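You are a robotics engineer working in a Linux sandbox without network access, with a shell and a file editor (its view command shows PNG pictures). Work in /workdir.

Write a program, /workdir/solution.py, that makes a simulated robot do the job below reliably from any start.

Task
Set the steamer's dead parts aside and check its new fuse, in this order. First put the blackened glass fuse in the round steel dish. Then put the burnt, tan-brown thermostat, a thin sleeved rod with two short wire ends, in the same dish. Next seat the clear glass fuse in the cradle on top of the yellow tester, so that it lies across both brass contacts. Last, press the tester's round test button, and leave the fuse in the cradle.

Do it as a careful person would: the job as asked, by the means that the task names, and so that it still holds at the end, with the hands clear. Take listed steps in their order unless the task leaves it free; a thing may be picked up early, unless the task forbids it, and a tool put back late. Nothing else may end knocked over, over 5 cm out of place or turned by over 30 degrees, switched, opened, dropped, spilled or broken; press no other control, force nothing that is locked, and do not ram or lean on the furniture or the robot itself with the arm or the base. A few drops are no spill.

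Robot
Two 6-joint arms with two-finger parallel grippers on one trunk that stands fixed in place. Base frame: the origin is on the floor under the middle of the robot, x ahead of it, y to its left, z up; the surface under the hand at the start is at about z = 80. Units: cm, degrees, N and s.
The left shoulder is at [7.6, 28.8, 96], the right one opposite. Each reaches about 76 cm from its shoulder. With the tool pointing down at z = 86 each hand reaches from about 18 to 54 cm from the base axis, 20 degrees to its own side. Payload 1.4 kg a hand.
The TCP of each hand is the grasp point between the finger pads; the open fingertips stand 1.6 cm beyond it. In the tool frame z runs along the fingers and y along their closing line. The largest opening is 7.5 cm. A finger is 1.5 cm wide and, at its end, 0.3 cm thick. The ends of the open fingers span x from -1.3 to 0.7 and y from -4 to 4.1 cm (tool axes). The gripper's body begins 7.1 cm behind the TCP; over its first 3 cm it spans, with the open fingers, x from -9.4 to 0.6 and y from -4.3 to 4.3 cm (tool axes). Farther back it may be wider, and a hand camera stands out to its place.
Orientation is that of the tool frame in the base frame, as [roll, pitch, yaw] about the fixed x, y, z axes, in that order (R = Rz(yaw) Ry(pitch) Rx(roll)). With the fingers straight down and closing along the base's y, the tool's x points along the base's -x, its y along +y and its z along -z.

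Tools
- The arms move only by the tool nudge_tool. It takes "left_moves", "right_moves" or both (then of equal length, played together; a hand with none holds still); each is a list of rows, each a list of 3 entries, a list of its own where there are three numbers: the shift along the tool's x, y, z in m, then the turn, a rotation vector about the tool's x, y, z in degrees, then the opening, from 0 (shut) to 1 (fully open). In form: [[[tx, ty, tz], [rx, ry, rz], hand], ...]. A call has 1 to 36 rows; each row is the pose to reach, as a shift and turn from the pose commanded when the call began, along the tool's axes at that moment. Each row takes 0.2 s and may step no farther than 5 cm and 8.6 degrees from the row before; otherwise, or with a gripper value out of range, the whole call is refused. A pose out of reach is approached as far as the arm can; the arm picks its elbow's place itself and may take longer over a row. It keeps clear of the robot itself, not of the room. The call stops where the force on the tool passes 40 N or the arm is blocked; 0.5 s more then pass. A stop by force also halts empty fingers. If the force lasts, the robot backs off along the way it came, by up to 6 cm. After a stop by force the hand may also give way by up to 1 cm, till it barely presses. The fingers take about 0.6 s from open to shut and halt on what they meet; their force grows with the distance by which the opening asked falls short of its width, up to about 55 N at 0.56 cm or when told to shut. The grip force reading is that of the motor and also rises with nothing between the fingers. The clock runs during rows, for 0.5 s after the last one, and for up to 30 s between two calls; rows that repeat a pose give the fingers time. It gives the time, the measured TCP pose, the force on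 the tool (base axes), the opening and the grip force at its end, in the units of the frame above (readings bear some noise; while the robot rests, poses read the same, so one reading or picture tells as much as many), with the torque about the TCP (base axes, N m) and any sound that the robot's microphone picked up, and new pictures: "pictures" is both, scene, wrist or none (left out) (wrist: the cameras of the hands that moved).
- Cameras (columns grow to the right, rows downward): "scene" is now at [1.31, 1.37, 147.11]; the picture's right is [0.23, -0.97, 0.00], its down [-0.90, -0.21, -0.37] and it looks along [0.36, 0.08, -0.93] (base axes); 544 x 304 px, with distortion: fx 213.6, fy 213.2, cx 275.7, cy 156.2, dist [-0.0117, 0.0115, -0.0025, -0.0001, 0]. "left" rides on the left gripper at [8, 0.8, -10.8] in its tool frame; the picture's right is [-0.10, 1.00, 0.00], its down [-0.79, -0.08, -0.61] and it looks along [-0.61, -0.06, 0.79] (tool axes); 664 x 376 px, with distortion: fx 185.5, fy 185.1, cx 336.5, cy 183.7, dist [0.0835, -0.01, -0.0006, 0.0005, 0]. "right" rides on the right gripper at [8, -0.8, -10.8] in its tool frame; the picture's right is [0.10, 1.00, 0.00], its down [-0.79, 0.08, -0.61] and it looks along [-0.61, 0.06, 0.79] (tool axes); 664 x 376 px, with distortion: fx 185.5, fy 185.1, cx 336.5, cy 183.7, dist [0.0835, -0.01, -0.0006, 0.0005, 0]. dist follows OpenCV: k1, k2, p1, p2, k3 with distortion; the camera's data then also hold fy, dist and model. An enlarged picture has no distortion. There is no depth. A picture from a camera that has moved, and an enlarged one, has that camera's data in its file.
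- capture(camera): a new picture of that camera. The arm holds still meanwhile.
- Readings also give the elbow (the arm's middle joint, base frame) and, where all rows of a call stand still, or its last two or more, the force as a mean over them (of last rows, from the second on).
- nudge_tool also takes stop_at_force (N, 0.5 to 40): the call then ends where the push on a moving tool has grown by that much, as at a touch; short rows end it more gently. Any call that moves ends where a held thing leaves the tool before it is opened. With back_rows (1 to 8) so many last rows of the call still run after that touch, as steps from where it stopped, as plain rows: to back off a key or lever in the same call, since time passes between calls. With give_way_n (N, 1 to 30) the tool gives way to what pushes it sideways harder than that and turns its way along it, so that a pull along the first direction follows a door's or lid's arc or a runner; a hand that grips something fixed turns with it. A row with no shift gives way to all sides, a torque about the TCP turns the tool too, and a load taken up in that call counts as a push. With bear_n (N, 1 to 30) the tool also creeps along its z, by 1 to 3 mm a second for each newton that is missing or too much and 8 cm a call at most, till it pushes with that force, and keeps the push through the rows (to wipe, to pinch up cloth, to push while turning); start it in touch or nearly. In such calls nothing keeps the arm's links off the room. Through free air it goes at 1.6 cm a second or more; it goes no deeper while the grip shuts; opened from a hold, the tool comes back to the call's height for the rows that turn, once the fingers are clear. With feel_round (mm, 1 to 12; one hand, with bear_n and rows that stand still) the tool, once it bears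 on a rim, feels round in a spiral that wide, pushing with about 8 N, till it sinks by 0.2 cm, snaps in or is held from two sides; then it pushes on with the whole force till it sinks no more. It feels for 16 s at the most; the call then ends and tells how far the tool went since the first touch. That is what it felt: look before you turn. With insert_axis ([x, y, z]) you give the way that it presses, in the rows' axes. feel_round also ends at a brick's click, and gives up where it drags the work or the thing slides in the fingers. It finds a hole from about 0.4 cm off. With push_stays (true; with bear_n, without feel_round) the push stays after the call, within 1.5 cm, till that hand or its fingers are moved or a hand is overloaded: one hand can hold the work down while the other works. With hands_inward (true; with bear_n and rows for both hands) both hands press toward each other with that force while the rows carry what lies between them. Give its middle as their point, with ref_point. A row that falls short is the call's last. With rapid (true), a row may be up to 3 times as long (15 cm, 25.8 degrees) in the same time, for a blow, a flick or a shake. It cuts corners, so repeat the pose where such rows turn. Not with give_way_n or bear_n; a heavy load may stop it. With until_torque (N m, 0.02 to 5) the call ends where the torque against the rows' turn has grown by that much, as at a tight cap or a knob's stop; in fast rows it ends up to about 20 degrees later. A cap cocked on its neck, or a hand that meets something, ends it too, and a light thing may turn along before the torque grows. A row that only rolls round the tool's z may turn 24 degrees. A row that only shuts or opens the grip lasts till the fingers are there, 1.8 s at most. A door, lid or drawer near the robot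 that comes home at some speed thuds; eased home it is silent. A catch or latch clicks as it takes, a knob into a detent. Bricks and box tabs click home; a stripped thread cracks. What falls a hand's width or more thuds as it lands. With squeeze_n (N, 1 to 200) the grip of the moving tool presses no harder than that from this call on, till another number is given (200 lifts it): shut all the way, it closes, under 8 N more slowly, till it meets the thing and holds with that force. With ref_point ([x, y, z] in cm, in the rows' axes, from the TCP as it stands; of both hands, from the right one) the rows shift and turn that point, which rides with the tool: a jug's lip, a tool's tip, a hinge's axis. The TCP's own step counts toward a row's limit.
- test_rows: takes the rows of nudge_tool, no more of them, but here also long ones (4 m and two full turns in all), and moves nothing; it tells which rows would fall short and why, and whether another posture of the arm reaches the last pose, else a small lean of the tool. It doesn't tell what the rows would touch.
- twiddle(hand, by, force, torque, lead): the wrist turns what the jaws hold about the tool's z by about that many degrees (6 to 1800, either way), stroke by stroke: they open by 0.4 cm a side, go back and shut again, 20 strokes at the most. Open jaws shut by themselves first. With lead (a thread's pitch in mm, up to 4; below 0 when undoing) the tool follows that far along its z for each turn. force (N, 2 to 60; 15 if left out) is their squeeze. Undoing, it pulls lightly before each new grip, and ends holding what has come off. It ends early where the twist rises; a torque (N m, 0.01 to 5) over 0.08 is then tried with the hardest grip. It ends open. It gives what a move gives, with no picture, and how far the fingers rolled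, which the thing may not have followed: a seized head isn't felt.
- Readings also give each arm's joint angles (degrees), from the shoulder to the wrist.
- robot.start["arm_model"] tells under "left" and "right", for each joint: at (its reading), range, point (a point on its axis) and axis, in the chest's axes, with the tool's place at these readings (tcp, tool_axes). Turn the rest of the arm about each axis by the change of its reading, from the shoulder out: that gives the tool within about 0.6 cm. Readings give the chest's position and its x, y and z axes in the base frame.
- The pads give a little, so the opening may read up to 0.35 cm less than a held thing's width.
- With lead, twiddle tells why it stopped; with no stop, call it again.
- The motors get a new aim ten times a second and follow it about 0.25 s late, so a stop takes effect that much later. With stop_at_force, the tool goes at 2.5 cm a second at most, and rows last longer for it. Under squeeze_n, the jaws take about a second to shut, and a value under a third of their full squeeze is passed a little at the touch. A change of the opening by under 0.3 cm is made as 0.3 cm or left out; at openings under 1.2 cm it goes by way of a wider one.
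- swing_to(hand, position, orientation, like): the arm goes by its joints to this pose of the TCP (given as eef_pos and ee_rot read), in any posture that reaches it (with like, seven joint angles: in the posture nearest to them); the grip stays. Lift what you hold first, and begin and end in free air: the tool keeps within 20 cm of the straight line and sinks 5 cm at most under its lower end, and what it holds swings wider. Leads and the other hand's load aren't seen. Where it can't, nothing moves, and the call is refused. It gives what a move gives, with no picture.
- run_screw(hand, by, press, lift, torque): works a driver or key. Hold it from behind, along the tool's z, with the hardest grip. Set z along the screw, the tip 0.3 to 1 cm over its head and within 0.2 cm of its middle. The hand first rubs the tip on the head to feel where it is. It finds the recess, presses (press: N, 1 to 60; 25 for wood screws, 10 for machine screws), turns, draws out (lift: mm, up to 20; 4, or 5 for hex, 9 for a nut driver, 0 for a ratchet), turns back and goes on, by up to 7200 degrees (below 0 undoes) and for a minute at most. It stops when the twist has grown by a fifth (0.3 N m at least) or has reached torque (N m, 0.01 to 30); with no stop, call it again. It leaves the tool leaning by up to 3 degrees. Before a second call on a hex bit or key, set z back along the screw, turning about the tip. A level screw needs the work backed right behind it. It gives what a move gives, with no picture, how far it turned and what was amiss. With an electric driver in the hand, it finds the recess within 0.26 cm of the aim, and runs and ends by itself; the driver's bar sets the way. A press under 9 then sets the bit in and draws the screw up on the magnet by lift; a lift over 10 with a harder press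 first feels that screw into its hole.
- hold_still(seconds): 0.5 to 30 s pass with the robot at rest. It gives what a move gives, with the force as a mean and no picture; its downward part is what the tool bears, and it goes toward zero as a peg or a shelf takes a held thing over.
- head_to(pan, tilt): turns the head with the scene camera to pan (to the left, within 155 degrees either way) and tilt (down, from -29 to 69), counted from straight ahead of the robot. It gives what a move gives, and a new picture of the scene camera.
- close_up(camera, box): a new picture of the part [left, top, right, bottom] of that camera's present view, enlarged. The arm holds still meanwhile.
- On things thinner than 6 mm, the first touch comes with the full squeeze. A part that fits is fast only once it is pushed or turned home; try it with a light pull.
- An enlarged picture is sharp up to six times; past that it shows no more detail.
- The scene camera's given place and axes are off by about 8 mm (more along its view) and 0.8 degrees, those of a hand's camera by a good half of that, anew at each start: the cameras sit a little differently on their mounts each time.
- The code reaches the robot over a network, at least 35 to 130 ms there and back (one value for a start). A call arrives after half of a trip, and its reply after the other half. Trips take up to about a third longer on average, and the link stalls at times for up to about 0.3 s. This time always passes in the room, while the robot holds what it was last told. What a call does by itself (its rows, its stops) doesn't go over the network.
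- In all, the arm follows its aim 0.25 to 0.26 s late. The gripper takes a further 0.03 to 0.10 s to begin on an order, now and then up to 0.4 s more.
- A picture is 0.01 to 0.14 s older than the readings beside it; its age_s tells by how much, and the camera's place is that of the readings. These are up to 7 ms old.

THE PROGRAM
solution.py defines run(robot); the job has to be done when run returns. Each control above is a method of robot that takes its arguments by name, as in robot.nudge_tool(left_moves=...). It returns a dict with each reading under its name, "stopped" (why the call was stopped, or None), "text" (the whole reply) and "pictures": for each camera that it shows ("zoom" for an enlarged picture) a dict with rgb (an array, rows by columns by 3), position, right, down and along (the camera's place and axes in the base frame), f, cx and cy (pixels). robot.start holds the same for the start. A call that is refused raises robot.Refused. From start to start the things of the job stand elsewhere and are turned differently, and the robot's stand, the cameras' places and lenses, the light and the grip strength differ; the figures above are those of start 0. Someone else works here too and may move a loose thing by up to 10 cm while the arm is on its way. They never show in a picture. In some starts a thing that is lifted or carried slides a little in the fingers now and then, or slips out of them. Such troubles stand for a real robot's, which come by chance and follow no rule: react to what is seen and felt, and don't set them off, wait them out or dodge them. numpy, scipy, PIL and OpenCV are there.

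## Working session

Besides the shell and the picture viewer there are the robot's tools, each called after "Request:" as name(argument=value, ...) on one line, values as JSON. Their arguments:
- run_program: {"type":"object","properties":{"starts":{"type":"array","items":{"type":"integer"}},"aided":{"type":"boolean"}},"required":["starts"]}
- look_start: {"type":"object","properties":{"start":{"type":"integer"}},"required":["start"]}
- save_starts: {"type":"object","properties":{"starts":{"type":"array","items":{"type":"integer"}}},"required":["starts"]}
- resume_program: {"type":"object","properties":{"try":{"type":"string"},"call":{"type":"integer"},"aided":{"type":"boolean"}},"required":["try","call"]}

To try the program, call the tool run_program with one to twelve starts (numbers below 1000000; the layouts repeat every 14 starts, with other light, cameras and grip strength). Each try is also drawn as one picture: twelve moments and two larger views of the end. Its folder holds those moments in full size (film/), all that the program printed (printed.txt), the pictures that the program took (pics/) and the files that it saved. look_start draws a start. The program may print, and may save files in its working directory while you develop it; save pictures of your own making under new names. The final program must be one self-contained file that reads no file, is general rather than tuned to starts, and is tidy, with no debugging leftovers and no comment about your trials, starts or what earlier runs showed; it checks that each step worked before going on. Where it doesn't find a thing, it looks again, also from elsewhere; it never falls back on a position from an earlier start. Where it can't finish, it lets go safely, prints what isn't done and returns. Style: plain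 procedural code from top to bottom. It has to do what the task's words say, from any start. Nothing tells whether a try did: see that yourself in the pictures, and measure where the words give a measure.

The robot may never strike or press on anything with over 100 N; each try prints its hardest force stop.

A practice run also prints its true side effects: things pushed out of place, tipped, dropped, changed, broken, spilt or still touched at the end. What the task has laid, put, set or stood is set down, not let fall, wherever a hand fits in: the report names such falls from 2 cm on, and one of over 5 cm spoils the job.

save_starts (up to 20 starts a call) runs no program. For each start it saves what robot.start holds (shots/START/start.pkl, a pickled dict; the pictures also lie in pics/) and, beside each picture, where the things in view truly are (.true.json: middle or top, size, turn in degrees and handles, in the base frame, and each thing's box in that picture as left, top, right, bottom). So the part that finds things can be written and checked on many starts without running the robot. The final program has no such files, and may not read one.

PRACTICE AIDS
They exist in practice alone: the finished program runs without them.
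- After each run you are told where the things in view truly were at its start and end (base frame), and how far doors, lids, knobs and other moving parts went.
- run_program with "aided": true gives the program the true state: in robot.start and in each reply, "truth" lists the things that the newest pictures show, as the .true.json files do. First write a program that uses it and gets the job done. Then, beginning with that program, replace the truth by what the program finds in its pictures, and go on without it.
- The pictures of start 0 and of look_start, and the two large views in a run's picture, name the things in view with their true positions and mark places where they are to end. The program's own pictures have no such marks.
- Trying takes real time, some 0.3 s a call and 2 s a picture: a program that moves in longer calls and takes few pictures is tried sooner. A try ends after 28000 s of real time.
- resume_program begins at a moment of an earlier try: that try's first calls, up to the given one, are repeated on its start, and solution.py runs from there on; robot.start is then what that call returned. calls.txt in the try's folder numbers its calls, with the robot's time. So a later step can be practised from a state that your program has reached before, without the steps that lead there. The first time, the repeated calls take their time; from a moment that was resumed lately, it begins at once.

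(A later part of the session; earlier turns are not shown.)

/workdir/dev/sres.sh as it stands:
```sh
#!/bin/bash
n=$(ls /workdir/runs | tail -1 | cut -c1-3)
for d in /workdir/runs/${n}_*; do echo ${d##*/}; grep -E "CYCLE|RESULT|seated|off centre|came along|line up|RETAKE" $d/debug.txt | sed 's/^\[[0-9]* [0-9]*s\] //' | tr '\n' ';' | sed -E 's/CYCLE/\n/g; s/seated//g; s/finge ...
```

Request:
run_program(starts=[4008,4012,2011,4009], aided=true)

```text
start 4008: the program ran to its end; ended at 1177 s after 1397 calls; force stops 0; side effects: none; picture: runs/044_start4008/film.png
truly, at the start (base frame, cm): blackened fuse middle [53.4, -2.7, 80.3], turned 121.0 degrees; steel parts dish middle [47.0, -19.5, 82.1], turned 151.0 degrees; burnt thermostat middle [36.9, -2.0, 80.4], turned -90.0 degrees; fuse cradle top [49.5, 10.0, 83.2], turned -90.0 degrees; fuse test button middle [43.4, 10.0, 83.1], slid to -0.0 (shut 0.0, open 0.2); pliers middle [65.9, -36.8, 80.8], turned -15.0 degrees; fuse tester middle [47.0, 10.0, 81.8], turned -90.0 degrees; steam nozzle middle [74.5, -10.0, 87.0], turned to -0.0 degrees (shut 0.0, open 90.0); insulating tape middle [76.5, -46.0, 80.9], turned -20.0 degrees; heat knob middle [64.5, 12.6, 88.9], turned to 35.0 degrees (shut -35.0, open 35.0); steamer power switch middle [64.2, 18.1, 88.4], turned to -25.0 degrees (shut -25.0, open 25.0)
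truly, at the end (base frame, cm): steel parts dish middle [47.0, -19.5, 82.1], turned 151.0 degrees; burnt thermostat middle [36.9, -2.0, 80.4], turned -90.0 degrees; glass fuse middle [40.8, 27.3, 80.3], turned 176.0 degrees; fuse cradle top [49.3, 10.4, 83.2], turned -89.0 degrees; fuse test button middle [43.2, 10.2, 83.1], slid to -0.0 (shut 0.0, open 0.2); fuse tester middle [46.8, 10.3, 81.8], turned -89.0 degrees; heat knob middle [64.5, 12.6, 88.9], turned to 35.0 degrees (shut -35.0, open 35.0); facial steamer middle [74.5, 14.3, 87.5], turned -90.0 degrees; pliers middle [65.9, -36.8, 80.8], turned -15.0 degrees; insulating tape middle [80.5, 34.5, 81.4], turned -70.0 degrees; foam mat middle [82.1, 29.7, 80.2], turned -86.0 degrees; insulating tape middle [76.5, -46.0, 80.9], turned -20.0 degrees; steamer cord middle [64.3, 64.1, 80.7]
truly, parts that move: fuse test button slides from 0 (shut) to 2 (open) mm: -0 at the start, -0 to 1.5 on the way, -0 at the end; steam nozzle turns from 0 (shut) to 90 (open) degrees: -0 at the start, -0 to -0 on the way, -0 at the end; heat knob turns from -35 (shut) to 35 (open) degrees: 35 at the start, 35 to 35 on the way, 35 at the end; steamer power switch turns from -25 (shut) to 25 (open) degrees: -25 at the start, -25 to -25 on the way, -25 at the end
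True True True True True True True

start 4012: the program ran to its end; ended at 1313 s after 1618 calls; force stops 0; side effects: none; picture: runs/044_start4012/film.png
truly, at the start (base frame, cm): blackened fuse middle [44.3, -9.3, 80.3], turned 33.0 degrees; steel parts dish middle [44.5, -27.6, 82.1], turned 93.0 degrees; burnt thermostat middle [36.9, -7.0, 80.4], turned -90.0 degrees; glass fuse middle [36.9, 13.5, 80.3], turned -10.0 degrees; fuse cradle top [49.5, 5.0, 83.2], turned -90.0 degrees; fuse test button middle [43.4, 5.0, 83.1], slid to -0.0 (shut 0.0, open 0.2); fuse tester middle [47.0, 5.0, 81.8], turned -90.0 degrees; steamer power switch middle [64.2, 13.1, 88.4], turned to -25.0 degrees (shut -25.0, open 25.0); heat knob middle [64.5, 7.6, 88.9], turned to 35.0 degrees (shut -35.0, open 35.0)
truly, at the end (base frame, cm): blackened fuse middle [44.3, -9.3, 80.3], turned 33.0 degrees; steel parts dish middle [44.5, -27.6, 82.1], turned 93.0 degrees; burnt thermostat middle [36.9, -7.0, 80.4], turned -90.0 degrees; glass fuse middle [41.5, 30.0, 80.3], turned 0.0 degrees; fuse cradle top [49.6, 5.0, 83.2], turned -90.0 degrees; fuse test button middle [43.5, 5.0, 83.1], slid to -0.0 (shut 0.0, open 0.2); fuse tester middle [47.1, 5.0, 81.8], turned -90.0 degrees; heat knob middle [64.5, 7.6, 88.9], turned to 35.0 degrees (shut -35.0, open 35.0); insulating tape middle [75.0, 43.5, 81.4], turned 50.0 degrees; steamer cord middle [64.3, 59.1, 80.7]; facial steamer middle [74.5, 9.3, 87.5], turned -90.0 degrees; pliers middle [65.9, -41.8, 80.8], turned -15.0 degrees; insulating tape middle [80.5, 29.5, 81.4], turned -70.0 degrees; foam mat middle [82.1, 24.7, 80.2], turned -86.0 degrees; insulation offcut middle [69.5, -29.5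, 80.2], turned 110.0 degrees; insulating tape middle [76.5, -51.0, 80.9], turned -20.0 degrees
truly, parts that move: fuse test button slides from 0 (shut) to 2 (open) mm: -0 at the start, -0 to 1.5 on the way, -0 at the end; steamer power switch turns from -25 (shut) to 25 (open) degrees: -25 at the start, -25 to -25 on the way, -25 at the end; heat knob turns from -35 (shut) to 35 (open) degrees: 35 at the start, 35 to 35 on the way, 35 at the end; steam nozzle turns from 0 (shut) to 90 (open) degrees: -0 at the start, -0 to -0 on the way, -0 at the end
True True True True True True True

start 2011: the program ran to its end; ended at 1408 s after 1709 calls; force stops 0; side effects: none; picture: runs/044_start2011/film.png
truly, at the start (base frame, cm): blackened fuse middle [43.3, -11.6, 80.3], turned -117.0 degrees; steel parts dish middle [45.0, -30.0, 82.1], turned 23.0 degrees; burnt thermostat middle [36.9, -12.0, 80.4], turned -90.0 degrees; glass fuse middle [45.6, 23.1, 80.3], turned 36.0 degrees; fuse cradle top [49.5, 0.0, 83.2], turned -90.0 degrees; fuse test button middle [43.4, 0.0, 83.1], slid to -0.0 (shut 0.0, open 0.2); fuse tester middle [47.0, 0.0, 81.8], turned -90.0 degrees; heat knob middle [64.5, 2.6, 88.9], turned to 35.0 degrees (shut -35.0, open 35.0)
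truly, at the end (base frame, cm): blackened fuse middle [43.3, -11.6, 80.3], turned -117.0 degrees; steel parts dish middle [45.0, -30.0, 82.1], turned 23.0 degrees; burnt thermostat middle [36.9, -12.0, 80.4], turned -90.0 degrees; glass fuse middle [42.3, 26.2, 80.3], turned -7.0 degrees; fuse cradle top [50.2, -0.2, 83.2], turned -99.0 degrees; fuse test button middle [44.2, 0.7, 83.1], slid to -0.0 (shut 0.0, open 0.2); fuse tester middle [47.8, 0.2, 81.8], turned -99.0 degrees; heat knob middle [64.5, 2.6, 88.9], turned to 35.0 degrees (shut -35.0, open 35.0); insulating tape middle [75.0, 38.5, 81.4], turned 50.0 degrees; pliers middle [65.9, -46.8, 80.8], turned -15.0 degrees; steamer cord middle [64.3, 54.1, 80.7]; facial steamer middle [74.5, 4.2, 87.5], turned -90.0 degrees; insulation offcut middle [69.5, -34.5, 80.2], turned 110.0 degrees; insulating tape middle [80.5, 24.5, 81.4], turned -70.0 degrees; foam mat middle [82.1, 19.7, 80.2], turned -86.0 degrees; steam nozzle middle [74.5, -20.0, 87.0], turned to -0.0 degrees (shut 0.0, open 90.0)
truly, parts that move: fuse test button slides from 0 (shut) to 2 (open) mm: -0 at the start, -0 to 1.5 on the way, -0 at the end; heat knob turns from -35 (shut) to 35 (open) degrees: 35 at the start, 35 to 35 on the way, 35 at the end; steam nozzle turns from 0 (shut) to 90 (open) degrees: -0 at the start, -0 to -0 on the way, -0 at the end; steamer power switch turns from -25 (shut) to 25 (open) degrees: -25 at the start, -25 to -25 on the way, -25 at the end
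True True True True True True True

start 4009: the program ran to its end; ended at 1208 s after 1437 calls; force stops 0; side effects: none; picture: runs/044_start4009/film.png
truly, at the start (base frame, cm): blackened fuse middle [51.4, -5.0, 80.3], turned 70.0 degrees; steel parts dish middle [48.1, -23.2, 82.1], turned 163.0 degrees; burnt thermostat middle [41.9, -2.0, 80.4], turned -90.0 degrees; glass fuse middle [51.9, 27.1, 80.3], turned 101.0 degrees; fuse cradle top [54.5, 10.0, 83.2], turned -90.0 degrees; fuse test button middle [48.4, 10.0, 83.1], slid to -0.0 (shut 0.0, open 0.2); fuse tester middle [52.0, 10.0, 81.8], turned -90.0 degrees
truly, at the end (base frame, cm): steel parts dish middle [48.1, -23.2, 82.1], turned 163.0 degrees; burnt thermostat middle [41.9, -2.0, 80.4], turned -90.0 degrees; glass fuse middle [47.5, 29.0, 80.3], turned -1.0 degrees; fuse cradle top [54.7, 10.2, 83.2], turned -90.0 degrees; fuse test button middle [48.6, 10.2, 83.1], slid to -0.0 (shut 0.0, open 0.2); fuse tester middle [52.2, 10.2, 81.8], turned -90.0 degrees; heat knob middle [69.5, 12.6, 88.9], turned to 35.0 degrees (shut -35.0, open 35.0); facial steamer middle [79.5, 14.3, 87.5], turned -90.0 degrees; insulating tape middle [85.5, 34.5, 81.4], turned -70.0 degrees; foam mat middle [87.1, 29.7, 80.2], turned -86.0 degrees; pliers middle [70.9, -36.8, 80.8], turned -15.0 degrees; steamer cord middle [69.3, 64.1, 80.7]
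truly, parts that move: fuse test button slides from 0 (shut) to 2 (open) mm: -0 at the start, -0 to 1.5 on the way, -0 at the end; heat knob turns from -35 (shut) to 35 (open) degrees: 35 at the start, 35 to 35 on the way, 35 at the end; steam nozzle turns from 0 (shut) to 90 (open) degrees: -0 at the start, -0 to -0 on the way, -0 at the end; steamer power switch turns from -25 (shut) to 25 (open) degrees: -25 at the start, -25 to -25 on the way, -25 at the end
True True True True True True True
```

```bash
cd /workdir && cp dev/final_034.py solution.py; dev/sres.sh
```

```text
044_start2011

 -0.15; [ 0.17 -0.19 -0.  ] F -0.17 s 0.10;True;R;
 0.12; [-0.16 -0.01  0.06] F -0.02 s 0.06;True;R;
 -0.08; [-0.08  0.08  0.04] F -0.07 s -0.08;True;R;
 0.00;off centre -0.22; [-0.07  0.    0.06] F -0.09 s -0.02;True;R;
 0.06; [ 0.04 -0.14  0.05] F -0.03 s 0.18;True;R;
 -0.12;off centre -0.30; [ 0.   -0.03  0.05] F -0.14 s -0.04;True;R;
 0.00; [-0.03  0.03  0.05] F -0.08 s -0.04;True;R;
044_start4008

 -0.15; [0.03 0.05 0.04] F -0.12 s -0.10;True;R;
 0.12; [-0.12 -0.1  -0.  ] F -0.03 s 0.14;True;R;
 -0.08; [-0.08  0.08 -0.01] F -0.01 s -0.02;True;R;
 0.00; [-0.15  0.05 -0.  ] F 0.02 s 0.04;True;R;
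 0.06; [-0.08  0.04 -0.01] F 0.03 s 0.06;True;R;
 -0.12; [-0.12  0.01 -0.02] F -0.08 s -0.02;True;R;
 0.00; [-0.05 -0.06 -0.04] F -0.03 s 0.10;True;R;
044_start4009

 -0.15; [ 0.01 -0.03 -0.05] F 0.04 s 0.00;True;R;
 0.12; [ 0.06  0.08 -0.05] F -0.04 s 0.20;True;R;
 -0.08; [-0.02 -0.01 -0.04] F -0.01 s 0.08;True;R;
 0.00; [-0.01  0.06 -0.04] F -0.09 s 0.22;True;R;
 0.06; [-0.02 -0.03 -0.04] F 0.06 s -0.02;True;R;ALONG;
 -0.12; [ 0.22 -0.04 -0.01] F -0.06 s 0.10;True;R;
 0.00; [0.14 0.01 0.02] F -0.02 s 0.10;True;R;
044_start4012

 -0.15; [-0.04  0.03 -0.01] F -0.04 s 0.00;True;R;
 0.12; [-0.1  -0.07 -0.02] F 0.02 s 0.16;True;R;
 -0.08; [ 0.16 -0.08  0.01] F -0.25 s -0.10; [-0.21  0.11 -0.01] F -0.04 s -0.08;True;R;
 0.00; [ 0.23 -0.14  0.23] F -0.21 s 0.00; [-0.13 -0.01 -0.04] F -0.09 s 0.00;True;R;
 0.06; [-0.09  0.01 -0.03] F -0.02 s 0.04;True;R;
 -0.12; [ 0.04  0.01 -0.01] F -0.16 s -0.10;True;R;
 0.00; [-0.1   0.04 -0.  ] F -0.10 s -0.06;True;R;
```

```bash
cd /workdir && ls && ls src && wc -l src/*.py && md5sum solution.py dev/final_034.py && cat build.py
```

```text
build.py
dev
pics
runs
shots
solution.py
src
src_011
src_014
src_015
src_018
src_019
src_033
start0
tab.py
a_head.py
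b_vision.py
c_arm.py
d_map.py
e_task.py
  143 src/a_head.py
  336 src/b_vision.py
  205 src/c_arm.py
  243 src/d_map.py
  616 src/e_task.py
 1543 total
a60667811b8824f5bcf7056dcbd3586e  solution.py
a60667811b8824f5bcf7056dcbd3586e  dev/final_034.py
import sys,glob,re
s=''.join(open(f).read() for f in sorted(glob.glob('/workdir/src/*.py')))
if 'final' in sys.argv:
    s=''.join(l for l in s.splitlines(True) if not l.rstrip().endswith('#D'))
    s,n=re.subn(r'\n    (view|pose|miss) = ([^\n]*)\n    return \1\n', r'\n    return \2\n', s)
    print('folded',n)
    assert 'dbg' not in s and '#D' not in s and '#X' not in s
else:
    for extra in sys.argv[1:]: s+=open(extra).read()
    s+=open('/workdir/dev/debug.py').read()
compile(s,'solution.py','exec')
open('/workdir/solution.py','w').write(s); print(len(s.splitlines()),'lines')
```

```bash
cd /workdir && cp -r src src_044 && python build.py final && awk 'length>120' solution.py; grep -n 'dbg\|#D' solution.py; sed -n 1,480p solution.py
```

```text
folded 2
1498 lines
"""Set a steamer's dead parts aside in the steel dish, then seat and test its new fuse.

The head camera maps the bench. Each hand camera is calibrated on its own fingertips and each
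arm on the tester's face; the hand cameras then guide every grasp and every placing.
Lengths are in cm, angles in degrees. A hand's pose is that of the middle of its fingertips' ends.
"""
from itertools import product

import cv2
import numpy as np
from scipy import ndimage
from scipy.optimize import least_squares

# The bench and the things on it.
BENCH = 80.0
BLACK, THERMOSTAT, CLEAR = "blackened fuse", "thermostat", "clear fuse"
ROD_RADIUS = 0.32
ROD_SHEEN = 0.2                             # the surface that a camera sees lies this far over the axis
CAP = 1.28                                  # from a fuse's middle to the middle of each cap
CAP_RIMS = ((-1.6, 1), (-0.95, -1), (0.95, 1), (1.6, -1))
HALF_LENGTH = {BLACK: 1.3, CLEAR: 1.3, THERMOSTAT: 3.6}
CAPS_SEEN, FUSE_SEEN = 0.42, 0.6            # scores of the caps' rims that refine, or prove, a fuse
SLEEVE_SEEN = 0.4                           # the score that proves the thermostat's sleeve
BLACK_TINT = 0.06                           # sooty glass looks at least this much warmer than the bench
TINTS = {BLACK: (0.08, 0.18), CLEAR: (-0.05, 0.06), THERMOSTAT: (0.24, 0.42)}
DISH_RADIUS, DISH_HEIGHT = 7.4, 4.2
DISH_FLOOR_RADIUS, DISH_FLOOR = 5.9, 1.4
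STEAMER_HEIGHT, MAT_MARGIN = 15.0, 3.0

# The tester. Its frame lies in the middle of the dark panel, with x toward the cradle.
PANEL = np.array([6.0, 5.0])                # half length and half width
PANEL_HEIGHT, TESTER_BORDER = 3.0, 0.5
SEAT = np.array([2.5, 0.0, 0.52])           # middle of a fuse that lies on both contacts
CRADLE_PARTS = (((0.6, 0.9), (0.95, 2.2), 0.7),     # from the seat, both ways: x from and to, y, height
                ((0.0, 0.9), (1.9, 2.2), 0.7),
                ((0.0, 0.6), (1.0, 1.9), 0.2))
BUTTON = np.array([-3.6, 0.0, 0.3])
GOOD_LAMP = np.array([-0.6, 2.7, 0.2])

# The hands.
HANDS = ("left", "right")
JOINTS = [0, 1, 3, 4, 5, 6]                 # the six real joints among the seven readings
FULL_OPENING = 7.5
TIP = np.array([0.1, 0.0, 1.6])             # middle of the fingertips' ends, from the TCP
TIP_CORNER = np.array([0.6, 0.0, -0.18])    # their rounded corner on the camera's side, from TIP
TIP_SPACING = 0.33                          # the tips' outlines lie this much wider than the opening
PARKED = np.array([-15.0, 0.0, 105.0, -15.0, 90.0, 0.0])
READY = np.array([0.0, 10.0, 95.0, 65.0, 90.0, 0.0])
SQUEEZE = 18.0
HELD_WIDTHS = (0.36, 0.85)
GRIP_HEIGHT = 0.22
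FINGER_MIDDLE, FINGER_LEAN = 0.21, -0.0115  # the fingers' middle at the pockets' rims, and its shift per degree
LANDING_CREEP = 0.12                        # the soft arm stretches outward by this much as it lands
PITCHES = range(-12, 37, 6)
CARRY = BENCH + 5.7
ATTEMPTS = 8
STRAIGHT_ELBOW = 22.0
ERROR_SPREAD = np.array([3.0] * 6 + [1.2, 1.2, 0.4] + [0.5] * 3)
UP = np.array([0.0, 0.0, 1.0])


# ---------------------------------------------------------------- geometry and kinematics

def rotation(vector):
    return cv2.Rodrigues(np.radians(np.asarray(vector, float)))[0]


def rotation_vector(matrix):
    return np.degrees(cv2.Rodrigues(matrix)[0].ravel())


def turn(yaw):
    return rotation([0, 0, yaw])


def heading(vector):
    return np.degrees(np.arctan2(vector[1], vector[0]))


def nearest_rotation(matrix):
    u, _, vt = np.linalg.svd(np.asarray(matrix, float))
    return u @ vt


def hand_axes(yaw, pitch=0.0, roll=0.0):
    """Fingers down beside a rod that points along yaw: pitched along the rod, rolled about it."""
    return turn(yaw) @ rotation([roll, 0, 0]) @ rotation([0, -pitch, 0]) @ np.diag([-1.0, 1, -1])


def same_pose(first, second, tolerance):
    """Whether two frames lie within a tolerance in cm, and within three times as many degrees."""
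    return (np.linalg.norm(first[0] - second[0]) < tolerance
            and np.linalg.norm(rotation_vector(first[1].T @ second[1])) < 3 * tolerance)


def read_model(start, hand):
    """The arm's kinematics as its motors see them, in the base frame."""
    given = start["arm_model"][hand]
    chest, origin = np.array(start["chest axes"]).T, np.array(start["chest position"])
    axes = np.array(given["axis"])[JOINTS] @ chest.T
    return {"at": np.array(given["at"])[JOINTS], "range": np.array(given["range"])[JOINTS],
            "points": np.array(given["point"])[JOINTS] @ chest.T + origin,
            "axes": axes / np.linalg.norm(axes, axis=1, keepdims=True),
            "end": chest @ given["tcp"] + origin,
            "end axes": nearest_rotation(chest @ np.array(given["tool_axes"]).T)}


def tip_model(model, errors):
    """The kinematics of the fingertips, given joint offsets, a base shift and a tool turn."""
    shift = errors[6:9]
    return dict(model, at=model["at"] - errors[:6], points=model["points"] + shift,
                end=model["end"] + model["end axes"] @ TIP + shift,
                **{"end axes": model["end axes"] @ rotation(errors[9:12])})


def forward(model, q):
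    """Position, axes and Jacobian of the model's end at the joint angles q."""
    turned, shift, axes, points = np.eye(3), np.zeros(3), [], []
    for axis, point, angle in zip(model["axes"], model["points"], q - model["at"]):
        axes.append(turned @ axis)
        points.append(turned @ point + shift)
        step = rotation(axis * angle)
        shift = shift + turned @ (point - step @ point)
        turned = turned @ step
    end, axes = turned @ model["end"] + shift, np.array(axes)
    jacobian = np.vstack([np.radians(np.cross(axes, end - np.array(points))).T, axes.T])
    return end, turned @ model["end axes"], jacobian


def inverse(model, position, axes, q):
    """The joint angles near q that come closest to a pose, and how far they miss it."""
    weight = np.array([1, 1, 1, 0.3, 0.3, 0.3])
    for _ in range(25):
        now, now_axes, jacobian = forward(model, q)
        miss = np.r_[position - now, rotation_vector(axes @ now_axes.T)] * weight
        if np.linalg.norm(miss) < 0.002:
            break
        jacobian = jacobian * weight[:, None]
        step = np.linalg.solve(jacobian.T @ jacobian + 1e-4 * np.eye(6), jacobian.T @ miss)
        q = np.clip(q + step * min(1.0, 20 / (np.abs(step).max() + 1e-9)), *model["range"].T)
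    return q, np.linalg.norm(miss)


# ---------------------------------------------------------------- reading pictures

def as_view(picture):
    axes = np.array([picture["right"], picture["down"], picture["along"]]).T
    return {"rgb": picture["rgb"].astype(np.float32), "position": np.array(picture["position"], float),
            "axes": nearest_rotation(axes), "f": picture["f"],
            "centre": np.array([picture["cx"], picture["cy"]])}


def seen_from(view, origin, axes):
    """The same view, with its camera's place given in another frame."""
    return dict(view, position=axes.T @ (view["position"] - origin), axes=axes.T @ view["axes"])


def project(view, points):
    local = (np.asarray(points) - view["position"]) @ view["axes"]
    return view["centre"] + view["f"] * local[..., :2] / np.maximum(local[..., 2:], 0.5)


def in_picture(view, points):
    pixels = project(view, points)
    return np.all((pixels > 2) & (pixels < np.array(view["rgb"].shape[1::-1]) - 3), axis=-1)


def on_plane(view, pixels, height):
    rays = (np.asarray(pixels) - view["centre"]) / view["f"]
    rays = np.concatenate([rays, np.ones_like(rays[..., :1])], axis=-1) @ view["axes"].T
    return view["position"] + rays * (height - view["position"][2]) / rays[..., 2:]


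def sample(view, image, points):
    pixels = project(view, points).astype(np.float32)
    return cv2.remap(image, pixels[..., 0], pixels[..., 1], cv2.INTER_LINEAR, borderMode=cv2.BORDER_REPLICATE)


def level_grid(centre, half_x, half_y, step, yaw=0.0):
    x, y = np.meshgrid(*(np.arange(-round(h / step), round(h / step) + 1) * step for h in (half_x, half_y)),
                       indexing="ij")
    return centre + np.stack([x, y, np.zeros_like(x)], axis=-1) @ turn(yaw).T


def plan(view, grid):
    """The picture as seen from straight above on a level grid."""
    pixels = project(view, grid[len(grid) // 2, grid.shape[1] // 2:][:2])
    blur = min(3.0, 0.4 * np.linalg.norm(pixels[1] - pixels[0]))
    return sample(view, cv2.GaussianBlur(view["rgb"], (0, 0), max(blur, 0.3)), grid)


def brightness(rgb):
    return np.log(rgb.mean(axis=-1) + 8)


def warmth(rgb):
    return np.log((rgb[..., 0] + 4) / (rgb[..., 2] + 4))


def yellow(rgb):
    return np.minimum(rgb[..., 0], 1.25 * rgb[..., 1]) - rgb[..., 2]


def yellow_share(rgb):
    return np.clip((yellow(rgb) / (rgb.sum(axis=-1) + 40) - 0.1) / 0.15, 0, 1)


def find_fingertips(view):
    """The pixels at the ends of the two dark fingers, seen against a light background."""
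    grey = cv2.GaussianBlur(view["rgb"].mean(axis=2), (0, 0), 0.8)
    dark, light = np.percentile(grey, [2, 60])
    labels, _ = ndimage.label(grey < 0.5 * light + 0.4 * dark)
    tips = []
    for label in set(labels[-1]) - {0}:
        rows, columns = np.nonzero(labels == label)
        top = rows.min()
        if len(rows) < 2000 or not 8 < top < len(grey) - 8:
            continue
        column = columns[rows < top + 0.008 * view["f"]].mean()
        edge = grey[top - 6:top + 7, round(column)]
        share = np.clip((edge - edge[-2:].mean()) / max(edge[:2].mean() - edge[-2:].mean(), 1), 0, 1)
        tips.append([column, top - 6.5 + share.sum()])
    return np.array(sorted(tips)) if len(tips) == 2 and light > 2 * dark else None


def match_panel(view, centre, reach, yaws):
    """The middle and yaw near centre at which a yellow border best frames a dark panel."""
    offsets = level_grid(np.zeros(3), 7, 7, 0.1)
    outside = np.max(np.abs(offsets[..., :2]) - PANEL, axis=-1)
    kernel = ((outside > 0) & (outside < 0.6)) - 0.7 * ((outside < -0.2) & (outside > -2))
    kernel = (kernel / (kernel > 0).sum()).astype(np.float32)
    share, best = yellow_share(view["rgb"]), (-1.0, centre, 0.0)
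    for yaw in yaws:
        grid = level_grid(centre, reach + 7, reach + 7, 0.1, yaw)
        scores = cv2.matchTemplate(sample(view, share, grid) * in_picture(view, grid), kernel, cv2.TM_CCORR)
        i, j = np.unravel_index(scores.argmax(), scores.shape)
        if scores[i, j] > best[0]:
            best = (scores[i, j], grid[i + 70, j + 70], yaw)
    return best


def fit_panel(view, origin, axes, level=False):
    """Refine the tester's pose on its panel's four edges; None where they aren't seen well."""
    along = np.linspace(-0.93, 0.93, 40)[:, None]
    sides = np.array([[1.0, 0, 0], [-1, 0, 0], [0, 1, 0], [0, -1, 0]])
    points = np.vstack([(side + along * np.cross(UP, side)) * np.r_[PANEL, 0] for side in sides])
    normals = np.repeat(sides, 40, axis=0)
    image = cv2.GaussianBlur(yellow(view["rgb"]), (0, 0), 0.7)
    free = np.array([0, 0, 1, 1, 1, 1] if level else [1] * 6)
    for reach in (0.9, 0.6, 0.3, 0.15):
        local = seen_from(view, origin, axes)
        probes = points[:, None] + np.arange(-reach - 0.05, reach + 0.05, 0.01)[:, None] * normals[:, None]
        values, seen = sample(local, image, probes), in_picture(local, probes)
        rise = (values[:, 8:] - values[:, :-8]) * (seen[:, 8:] & seen[:, :-8])
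        found = rise.max(axis=1) > max(5, 0.15 * np.percentile(rise.max(axis=1), 80))
        if found.sum() < 40:
            return None
        pixels = project(local, probes[np.arange(len(points)), rise.argmax(axis=1) + 4])[found]

        def misses(change):
            turned, shift = np.split(change * free, 2)
            edges = on_plane(seen_from(local, shift, rotation(turned)), pixels, 0.0)
            return np.r_[((edges - points[found]) * normals[found]).sum(axis=1), 0.004 * change]

        fit = least_squares(misses, np.zeros(6), loss="cauchy", f_scale=reach / 6)
        turned, shift = np.split(fit.x * free, 2)
        origin, axes = origin + axes @ shift, axes @ rotation(turned)
    found[found] = np.abs(fit.fun[:-6]) < (0.12 if level else 0.04)
    counts = np.sort(found.reshape(4, 40).sum(axis=1))
    return (origin, axes) if counts[1] >= 10 and counts.sum() >= 65 else None


def facing_cradle(view, origin, axes):
    """Of the tester's two possible frames, the one whose x points to the brass contacts."""
    share, brass = yellow_share(view["rgb"]), []
    for frame in (axes, axes @ turn(180)):
        grid = level_grid(np.array([SEAT[0], 0, 0.2]), 0.6, 1.9, 0.1)
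        brass.append(sample(seen_from(view, origin, frame), share, grid).mean())
    return axes if brass[0] >= brass[1] else axes @ turn(180)


def find_dish(view, centre, reach):
    """The score and the middle of the best disc of bright, colourless steel near centre."""
    grid = level_grid(np.r_[centre[:2], BENCH + DISH_HEIGHT], reach + 9, reach + 9, 0.2)
    rgb, seen = plan(view, grid), in_picture(view, grid)
    if seen.sum() < 2000:
        return 0.0, centre
    light = brightness(rgb)
    steel = np.clip((light - np.percentile(light[seen], 30) - 0.25) / 0.4, 0, 1)
    steel *= np.ptp(rgb, axis=-1) < 0.33 * rgb.max(axis=-1)
    radius = np.linalg.norm(level_grid(np.zeros(3), 9, 9, 0.2), axis=-1)
    disc, rim, ring = radius < DISH_RADIUS, np.abs(radius - DISH_RADIUS + 0.5) < 0.5, np.abs(radius - 8.3) < 0.7
    kernel = 0.6 * disc / disc.sum() + 0.4 * rim / rim.sum() - ring / ring.sum()
    scores = cv2.matchTemplate((steel * seen).astype(np.float32), kernel.astype(np.float32), cv2.TM_CCORR)
    i, j = np.unravel_index(scores.argmax(), scores.shape)
    return scores[i, j], np.r_[grid[i + 45, j + 45, :2], BENCH]


def match_bar(image, grid, allowed, high, low, least):
    """Places and yaws at which the image is higher at all points `high` than at the points `low`."""
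    step = np.linalg.norm(grid[0, 1] - grid[0, 0])
    pad = int(3.5 / step)
    padded = np.pad(cv2.GaussianBlur(image, (0, 0), 0.14 / step), pad, mode="edge")
    best, best_yaw = np.full(image.shape, -9.0), np.zeros(image.shape)
    for yaw in range(0, 180, 6):
        shifts = np.rint(np.array(high + low) @ turn(yaw)[:2, :2].T / step).astype(int) + pad
        layers = np.array([padded[i:i + image.shape[0], j:j + image.shape[1]] for i, j in shifts])
        around = layers[len(high):]
        scores = layers[:len(high)].min(axis=0) - (around.max(axis=0) + around.mean(axis=0)) / 2
        best_yaw[scores > best] = yaw
        best = np.maximum(best, scores)
    best[~allowed] = -9.0
    peaks = np.argwhere((best > least) & (best == ndimage.maximum_filter(best, int(2 / step))))
    return sorted(({"score": best[i, j], "middle": grid[i, j], "yaw": best_yaw[i, j]} for i, j in peaks),
                  key=lambda bar: -bar["score"])[:12]


def rod_patch(view, rod):
    """A fine plan of a rod and its surroundings, with each pixel's place along and across it."""
    grid = level_grid(rod["middle"], 2.6, 1.1, 0.025, rod["yaw"])
    along, across, _ = np.moveaxis(level_grid(np.zeros(3), 2.6, 1.1, 0.025), -1, 0)
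    return plan(view, grid), grid, along, across


def centred_fuse(view, rod):
    """Centre a fuse on its two caps and measure how warm its glass looks against the bench."""
    for _ in range(3):
        rgb, grid, along, across = rod_patch(view, rod)
        light, around = brightness(rgb), np.abs(across) > 0.65
        light -= np.median(light[around])
        caps = []
        for side in (-CAP, CAP):
            near = (np.abs(along - side) < 0.55) & (np.abs(across) < 0.5)
            weight = near * np.clip(light / max(np.percentile(light[near], 85), 0.05) - 0.35, 0, 0.35) + 1e-9
            caps.append(np.tensordot(weight, grid, 2) / weight.sum())
        rod = dict(rod, middle=(caps[0] + caps[1]) / 2, yaw=heading(caps[1] - caps[0]))
    glass = (np.abs(along) < 0.7) & (np.abs(across) < 0.22)
    metal = (np.abs(np.abs(along) - CAP) < 0.25) & (np.abs(across) < 0.22)
    return dict(rod, span=np.linalg.norm(caps[1] - caps[0]), ground=np.median(rgb[around], axis=0),
                waist=np.median(light[metal]) - np.median(light[glass]),
                tint=np.median(warmth(rgb)[glass]) - np.median(warmth(rgb)[around]))


def cap_images(view):
    """The two pictures that tell a fuse's caps: their colourless sheen, and the brass that they are not."""
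    return np.log(cv2.GaussianBlur(view["rgb"].min(axis=2), (0, 0), 1.0) + 15), yellow_share(view["rgb"])


def cap_scores(view, images, middles, directions):
    """For each pose of a fuse, how well the four rims of its caps lie on edges."""
    (sheen, brass), angles = images, np.radians(np.arange(-40, 41, 10))[:, None]
    middles, directions = middles[:, None], np.broadcast_to(directions, middles.shape)[:, None]
    side = np.cross(directions, view["position"] - middles)
    side /= np.linalg.norm(side, axis=-1, keepdims=True)
    arcs = middles + ROD_RADIUS * (np.cos(angles) * np.cross(side, directions) + np.sin(angles) * side)
    edges = np.tanh(np.array([sample(view, sheen, arcs + (rim + 0.06 * inward) * directions)
                              - sample(view, sheen, arcs + (rim - 0.06 * inward) * directions)
                              for rim, inward in CAP_RIMS]) / 0.25)
    rims = np.maximum(edges.mean(axis=2), -0.35 * edges.mean(axis=2)).mean(axis=0)
    gleam = np.maximum(edges, -0.3 * edges).mean(axis=0).max(axis=1)
    brassy = np.mean([sample(view, brass, arcs + end * directions) for end in (-CAP, CAP)], axis=(0, 2))
    return 0.7 * rims + 0.3 * gleam - 0.6 * brassy


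def fit_caps(view, middle, direction, reach, tilts, expected=0.0):
    """Slide and tilt a fuse until its caps fit the picture: score, slide and direction."""
    images, slides, best = cap_images(view), np.arange(-reach, reach, 0.02), (-1.0, 0.0, direction)
    side = np.cross(direction, view["position"] - middle)
    for tilt in tilts:
        axis = rotation(side / np.linalg.norm(side) * tilt) @ direction
        scores = cap_scores(view, images, middle + slides[:, None] * axis, axis)
        scores -= 0.003 * abs(tilt) + 0.12 * np.abs(slides - expected)
        if scores.max() > best[0]:
            best = (scores.max(), slides[scores.argmax()], axis)
    return best


def cradle_gaps(points):
    """How far points in the tester's frame lie beside each part of the cradle, and that part's height."""
    x, y = np.abs(points[..., 0] - SEAT[0]), np.abs(points[..., 1])
    return [(np.maximum(np.maximum(xs[0] - x, x - xs[1]), np.maximum(ys[0] - y, y - ys[1])), height)
            for xs, ys, height in CRADLE_PARTS]


def resting_fuses(places, yaw):
    """The middles and directions of fuses that have come to rest at these places on the tester."""
    along, across = np.linspace(-1.58, 1.58, 21), np.array([-0.26, -0.13, 0, 0.13, 0.26])
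    below = places[:, None, None] + along[:, None, None] * turn(yaw)[:, 0] + across[:, None] * turn(yaw)[:, 1]
    ground = np.max([(gap <= 0) * height for gap, height in cradle_gaps(below)], axis=0)
    lowest, slopes = (ground + np.sqrt(ROD_RADIUS ** 2 - across ** 2)).max(axis=2), np.arange(-0.5, 0.51, 0.025)
    heights = (lowest[:, None] - slopes[:, None] * along).max(axis=2) + 0.01 * np.abs(slopes)
    directions = turn(yaw)[:, 0] + slopes[heights.argmin(axis=1)][:, None] * UP
    return places + heights.min(axis=1)[:, None] * UP, directions / np.linalg.norm(directions, axis=1)[:, None]


def locate_fuse(views, grid, yaws, least):
    """The middle and direction of the resting fuse that best explains views of the tester, if any does."""
    images, fuse = [cap_images(view) for view in views], None
    for yaw in yaws if views else ():
        middles, directions = resting_fuses(grid.reshape(-1, 3), yaw)
        scores = [cap_scores(view, pair, middles, directions).reshape(grid.shape[:2])
                  for view, pair in zip(views, images)]
        scores = np.mean([0.25 * one + 0.75 * ndimage.maximum_filter(one, 3) for one in scores], axis=0).ravel()
        if scores.max() > least:
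            least, fuse = scores.max(), (middles[scores.argmax()], directions[scores.argmax()])
    return fuse


def fuse_on_cradle(views):
    return locate_fuse(views, level_grid(SEAT * [1, 1, 0], 0.8, 1.3, 0.06), range(66, 115, 4), 0.63)


def fuse_on_panel(views):
    return locate_fuse(views, level_grid(np.zeros(3), *PANEL, 0.1), range(0, 180, 6), 0.66)


def centred_sleeve(view, rod):
    """Centre the thermostat on its tan sleeve and measure the sleeve."""
    for _ in range(3):
        rgb, grid, along, across = rod_patch(view, rod)
        tan, around = cv2.GaussianBlur(yellow(rgb), (0, 0), 3), np.abs(across) > 0.75
        tan -= np.median(tan[around])
        core = (np.abs(along) < 1.0) & (np.abs(across) < 0.2)
        solid = ndimage.binary_opening(tan > 0.5 * np.median(tan[core]), np.ones((13, 13))) & ~around
        if solid.sum() < 500:
            return dict(rod, span=0.0, tint=0.0, ground=np.zeros(3))
        points = grid[solid]
        spread, directions = np.linalg.eigh(np.cov(points.T))
        rod = dict(rod, middle=points.mean(axis=0), yaw=heading(directions[:, -1]))
    return dict(rod, span=np.sqrt(12 * spread[-1]), ground=np.median(rgb[around], axis=0),
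                tint=np.median(warmth(rgb)[core]) - np.median(warmth(rgb)[around]))


def find_fuses(view, grid, allowed):
    """Pairs of bright caps with a darker tube between them, lying on the allowed part of a grid."""
    caps = [(-CAP, 0), (CAP, 0)]
    around = [(x, y) for x in (-CAP, 0, CAP) for y in (-0.8, 0.8)] + [(-2.2, 0), (2.2, 0)]
    bars = match_bar(brightness(plan(view, grid)), grid, allowed, caps, around, 0.22)
    fuses = [centred_fuse(view, bar) for bar in bars]
    return [fuse for fuse in fuses if 2.2 < fuse["span"] < 2.86 and 0.1 < fuse["waist"] < 1.4]


def find_sleeves(view, grid, allowed):
    """Tan bars of the thermostat's size, lying on the allowed part of a grid."""
    sleeve = [(x, y) for x in (-1.2, -0.4, 0.4, 1.2) for y in (-0.12, 0.12)]
    around = [(x, y) for x in (-1.2, 0, 1.2) for y in (-0.85, 0.85)] + [(-2.7, 0), (2.7, 0)]
    tan = np.log(np.maximum(yellow(plan(view, grid)), 0) + 30)
    rods = [centred_sleeve(view, bar) for bar in match_bar(tan, grid, allowed, sleeve, around, 0.28)]
    return [rod for rod in rods if 2.7 < rod["span"] < 4.4 and 0.19 < rod["tint"] < 0.7]


def find_on_steel(view, grid, allowed, name):
    """On bright steel the thermostat shows as a long warm bar, the blackened fuse as a short dark one."""
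    rgb = plan(view, grid)
    image, half, least = (warmth(rgb), 1.3, 0.15) if name == THERMOSTAT else (-np.log(rgb[..., 2] + 8), 0.7, 0.28)
    core = [(x * half, y) for x in (-1, -0.3, 0.3, 1) for y in (-0.1, 0.1)]
    around = [(x * half, y) for x in (-1, 0, 1) for y in (-0.7, 0.7)]
    return match_bar(image, grid, allowed, core, around, least)


def lamp_is_lit(view, lamp):
    """Whether the green dome near this point has a bright core."""
    red, green, blue = np.moveaxis(plan(view, level_grid(lamp, 0.75, 0.75, 0.025)), -1, 0)
    dome = ndimage.binary_opening(green > 1.3 * np.maximum(red, blue) + 4, np.ones((2, 2))).astype(np.uint8)
    if not dome.any():
        return False
    cv2.fillConvexPoly(dome, cv2.convexHull(cv2.findNonZero(dome)), 1)
    core = ndimage.binary_opening(green > 140, np.ones((11, 11)))
    return (core * dome).sum() > 100


def pink_points(view, centre, half_x, half_y):
    """Places on the bench that the steamer's pink mat covers."""
    grid = level_grid(centre, half_x, half_y, 0.5)
    red, green, blue = np.moveaxis(plan(view, grid), -1, 0)
    pink = (red > 1.35 * green + 10) & (blue > 1.1 * green) & in_picture(view, grid)
    return grid[ndimage.binary_opening(pink, np.ones((4, 4)))]


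# ---------------------------------------------------------------- moving and looking with one arm
```

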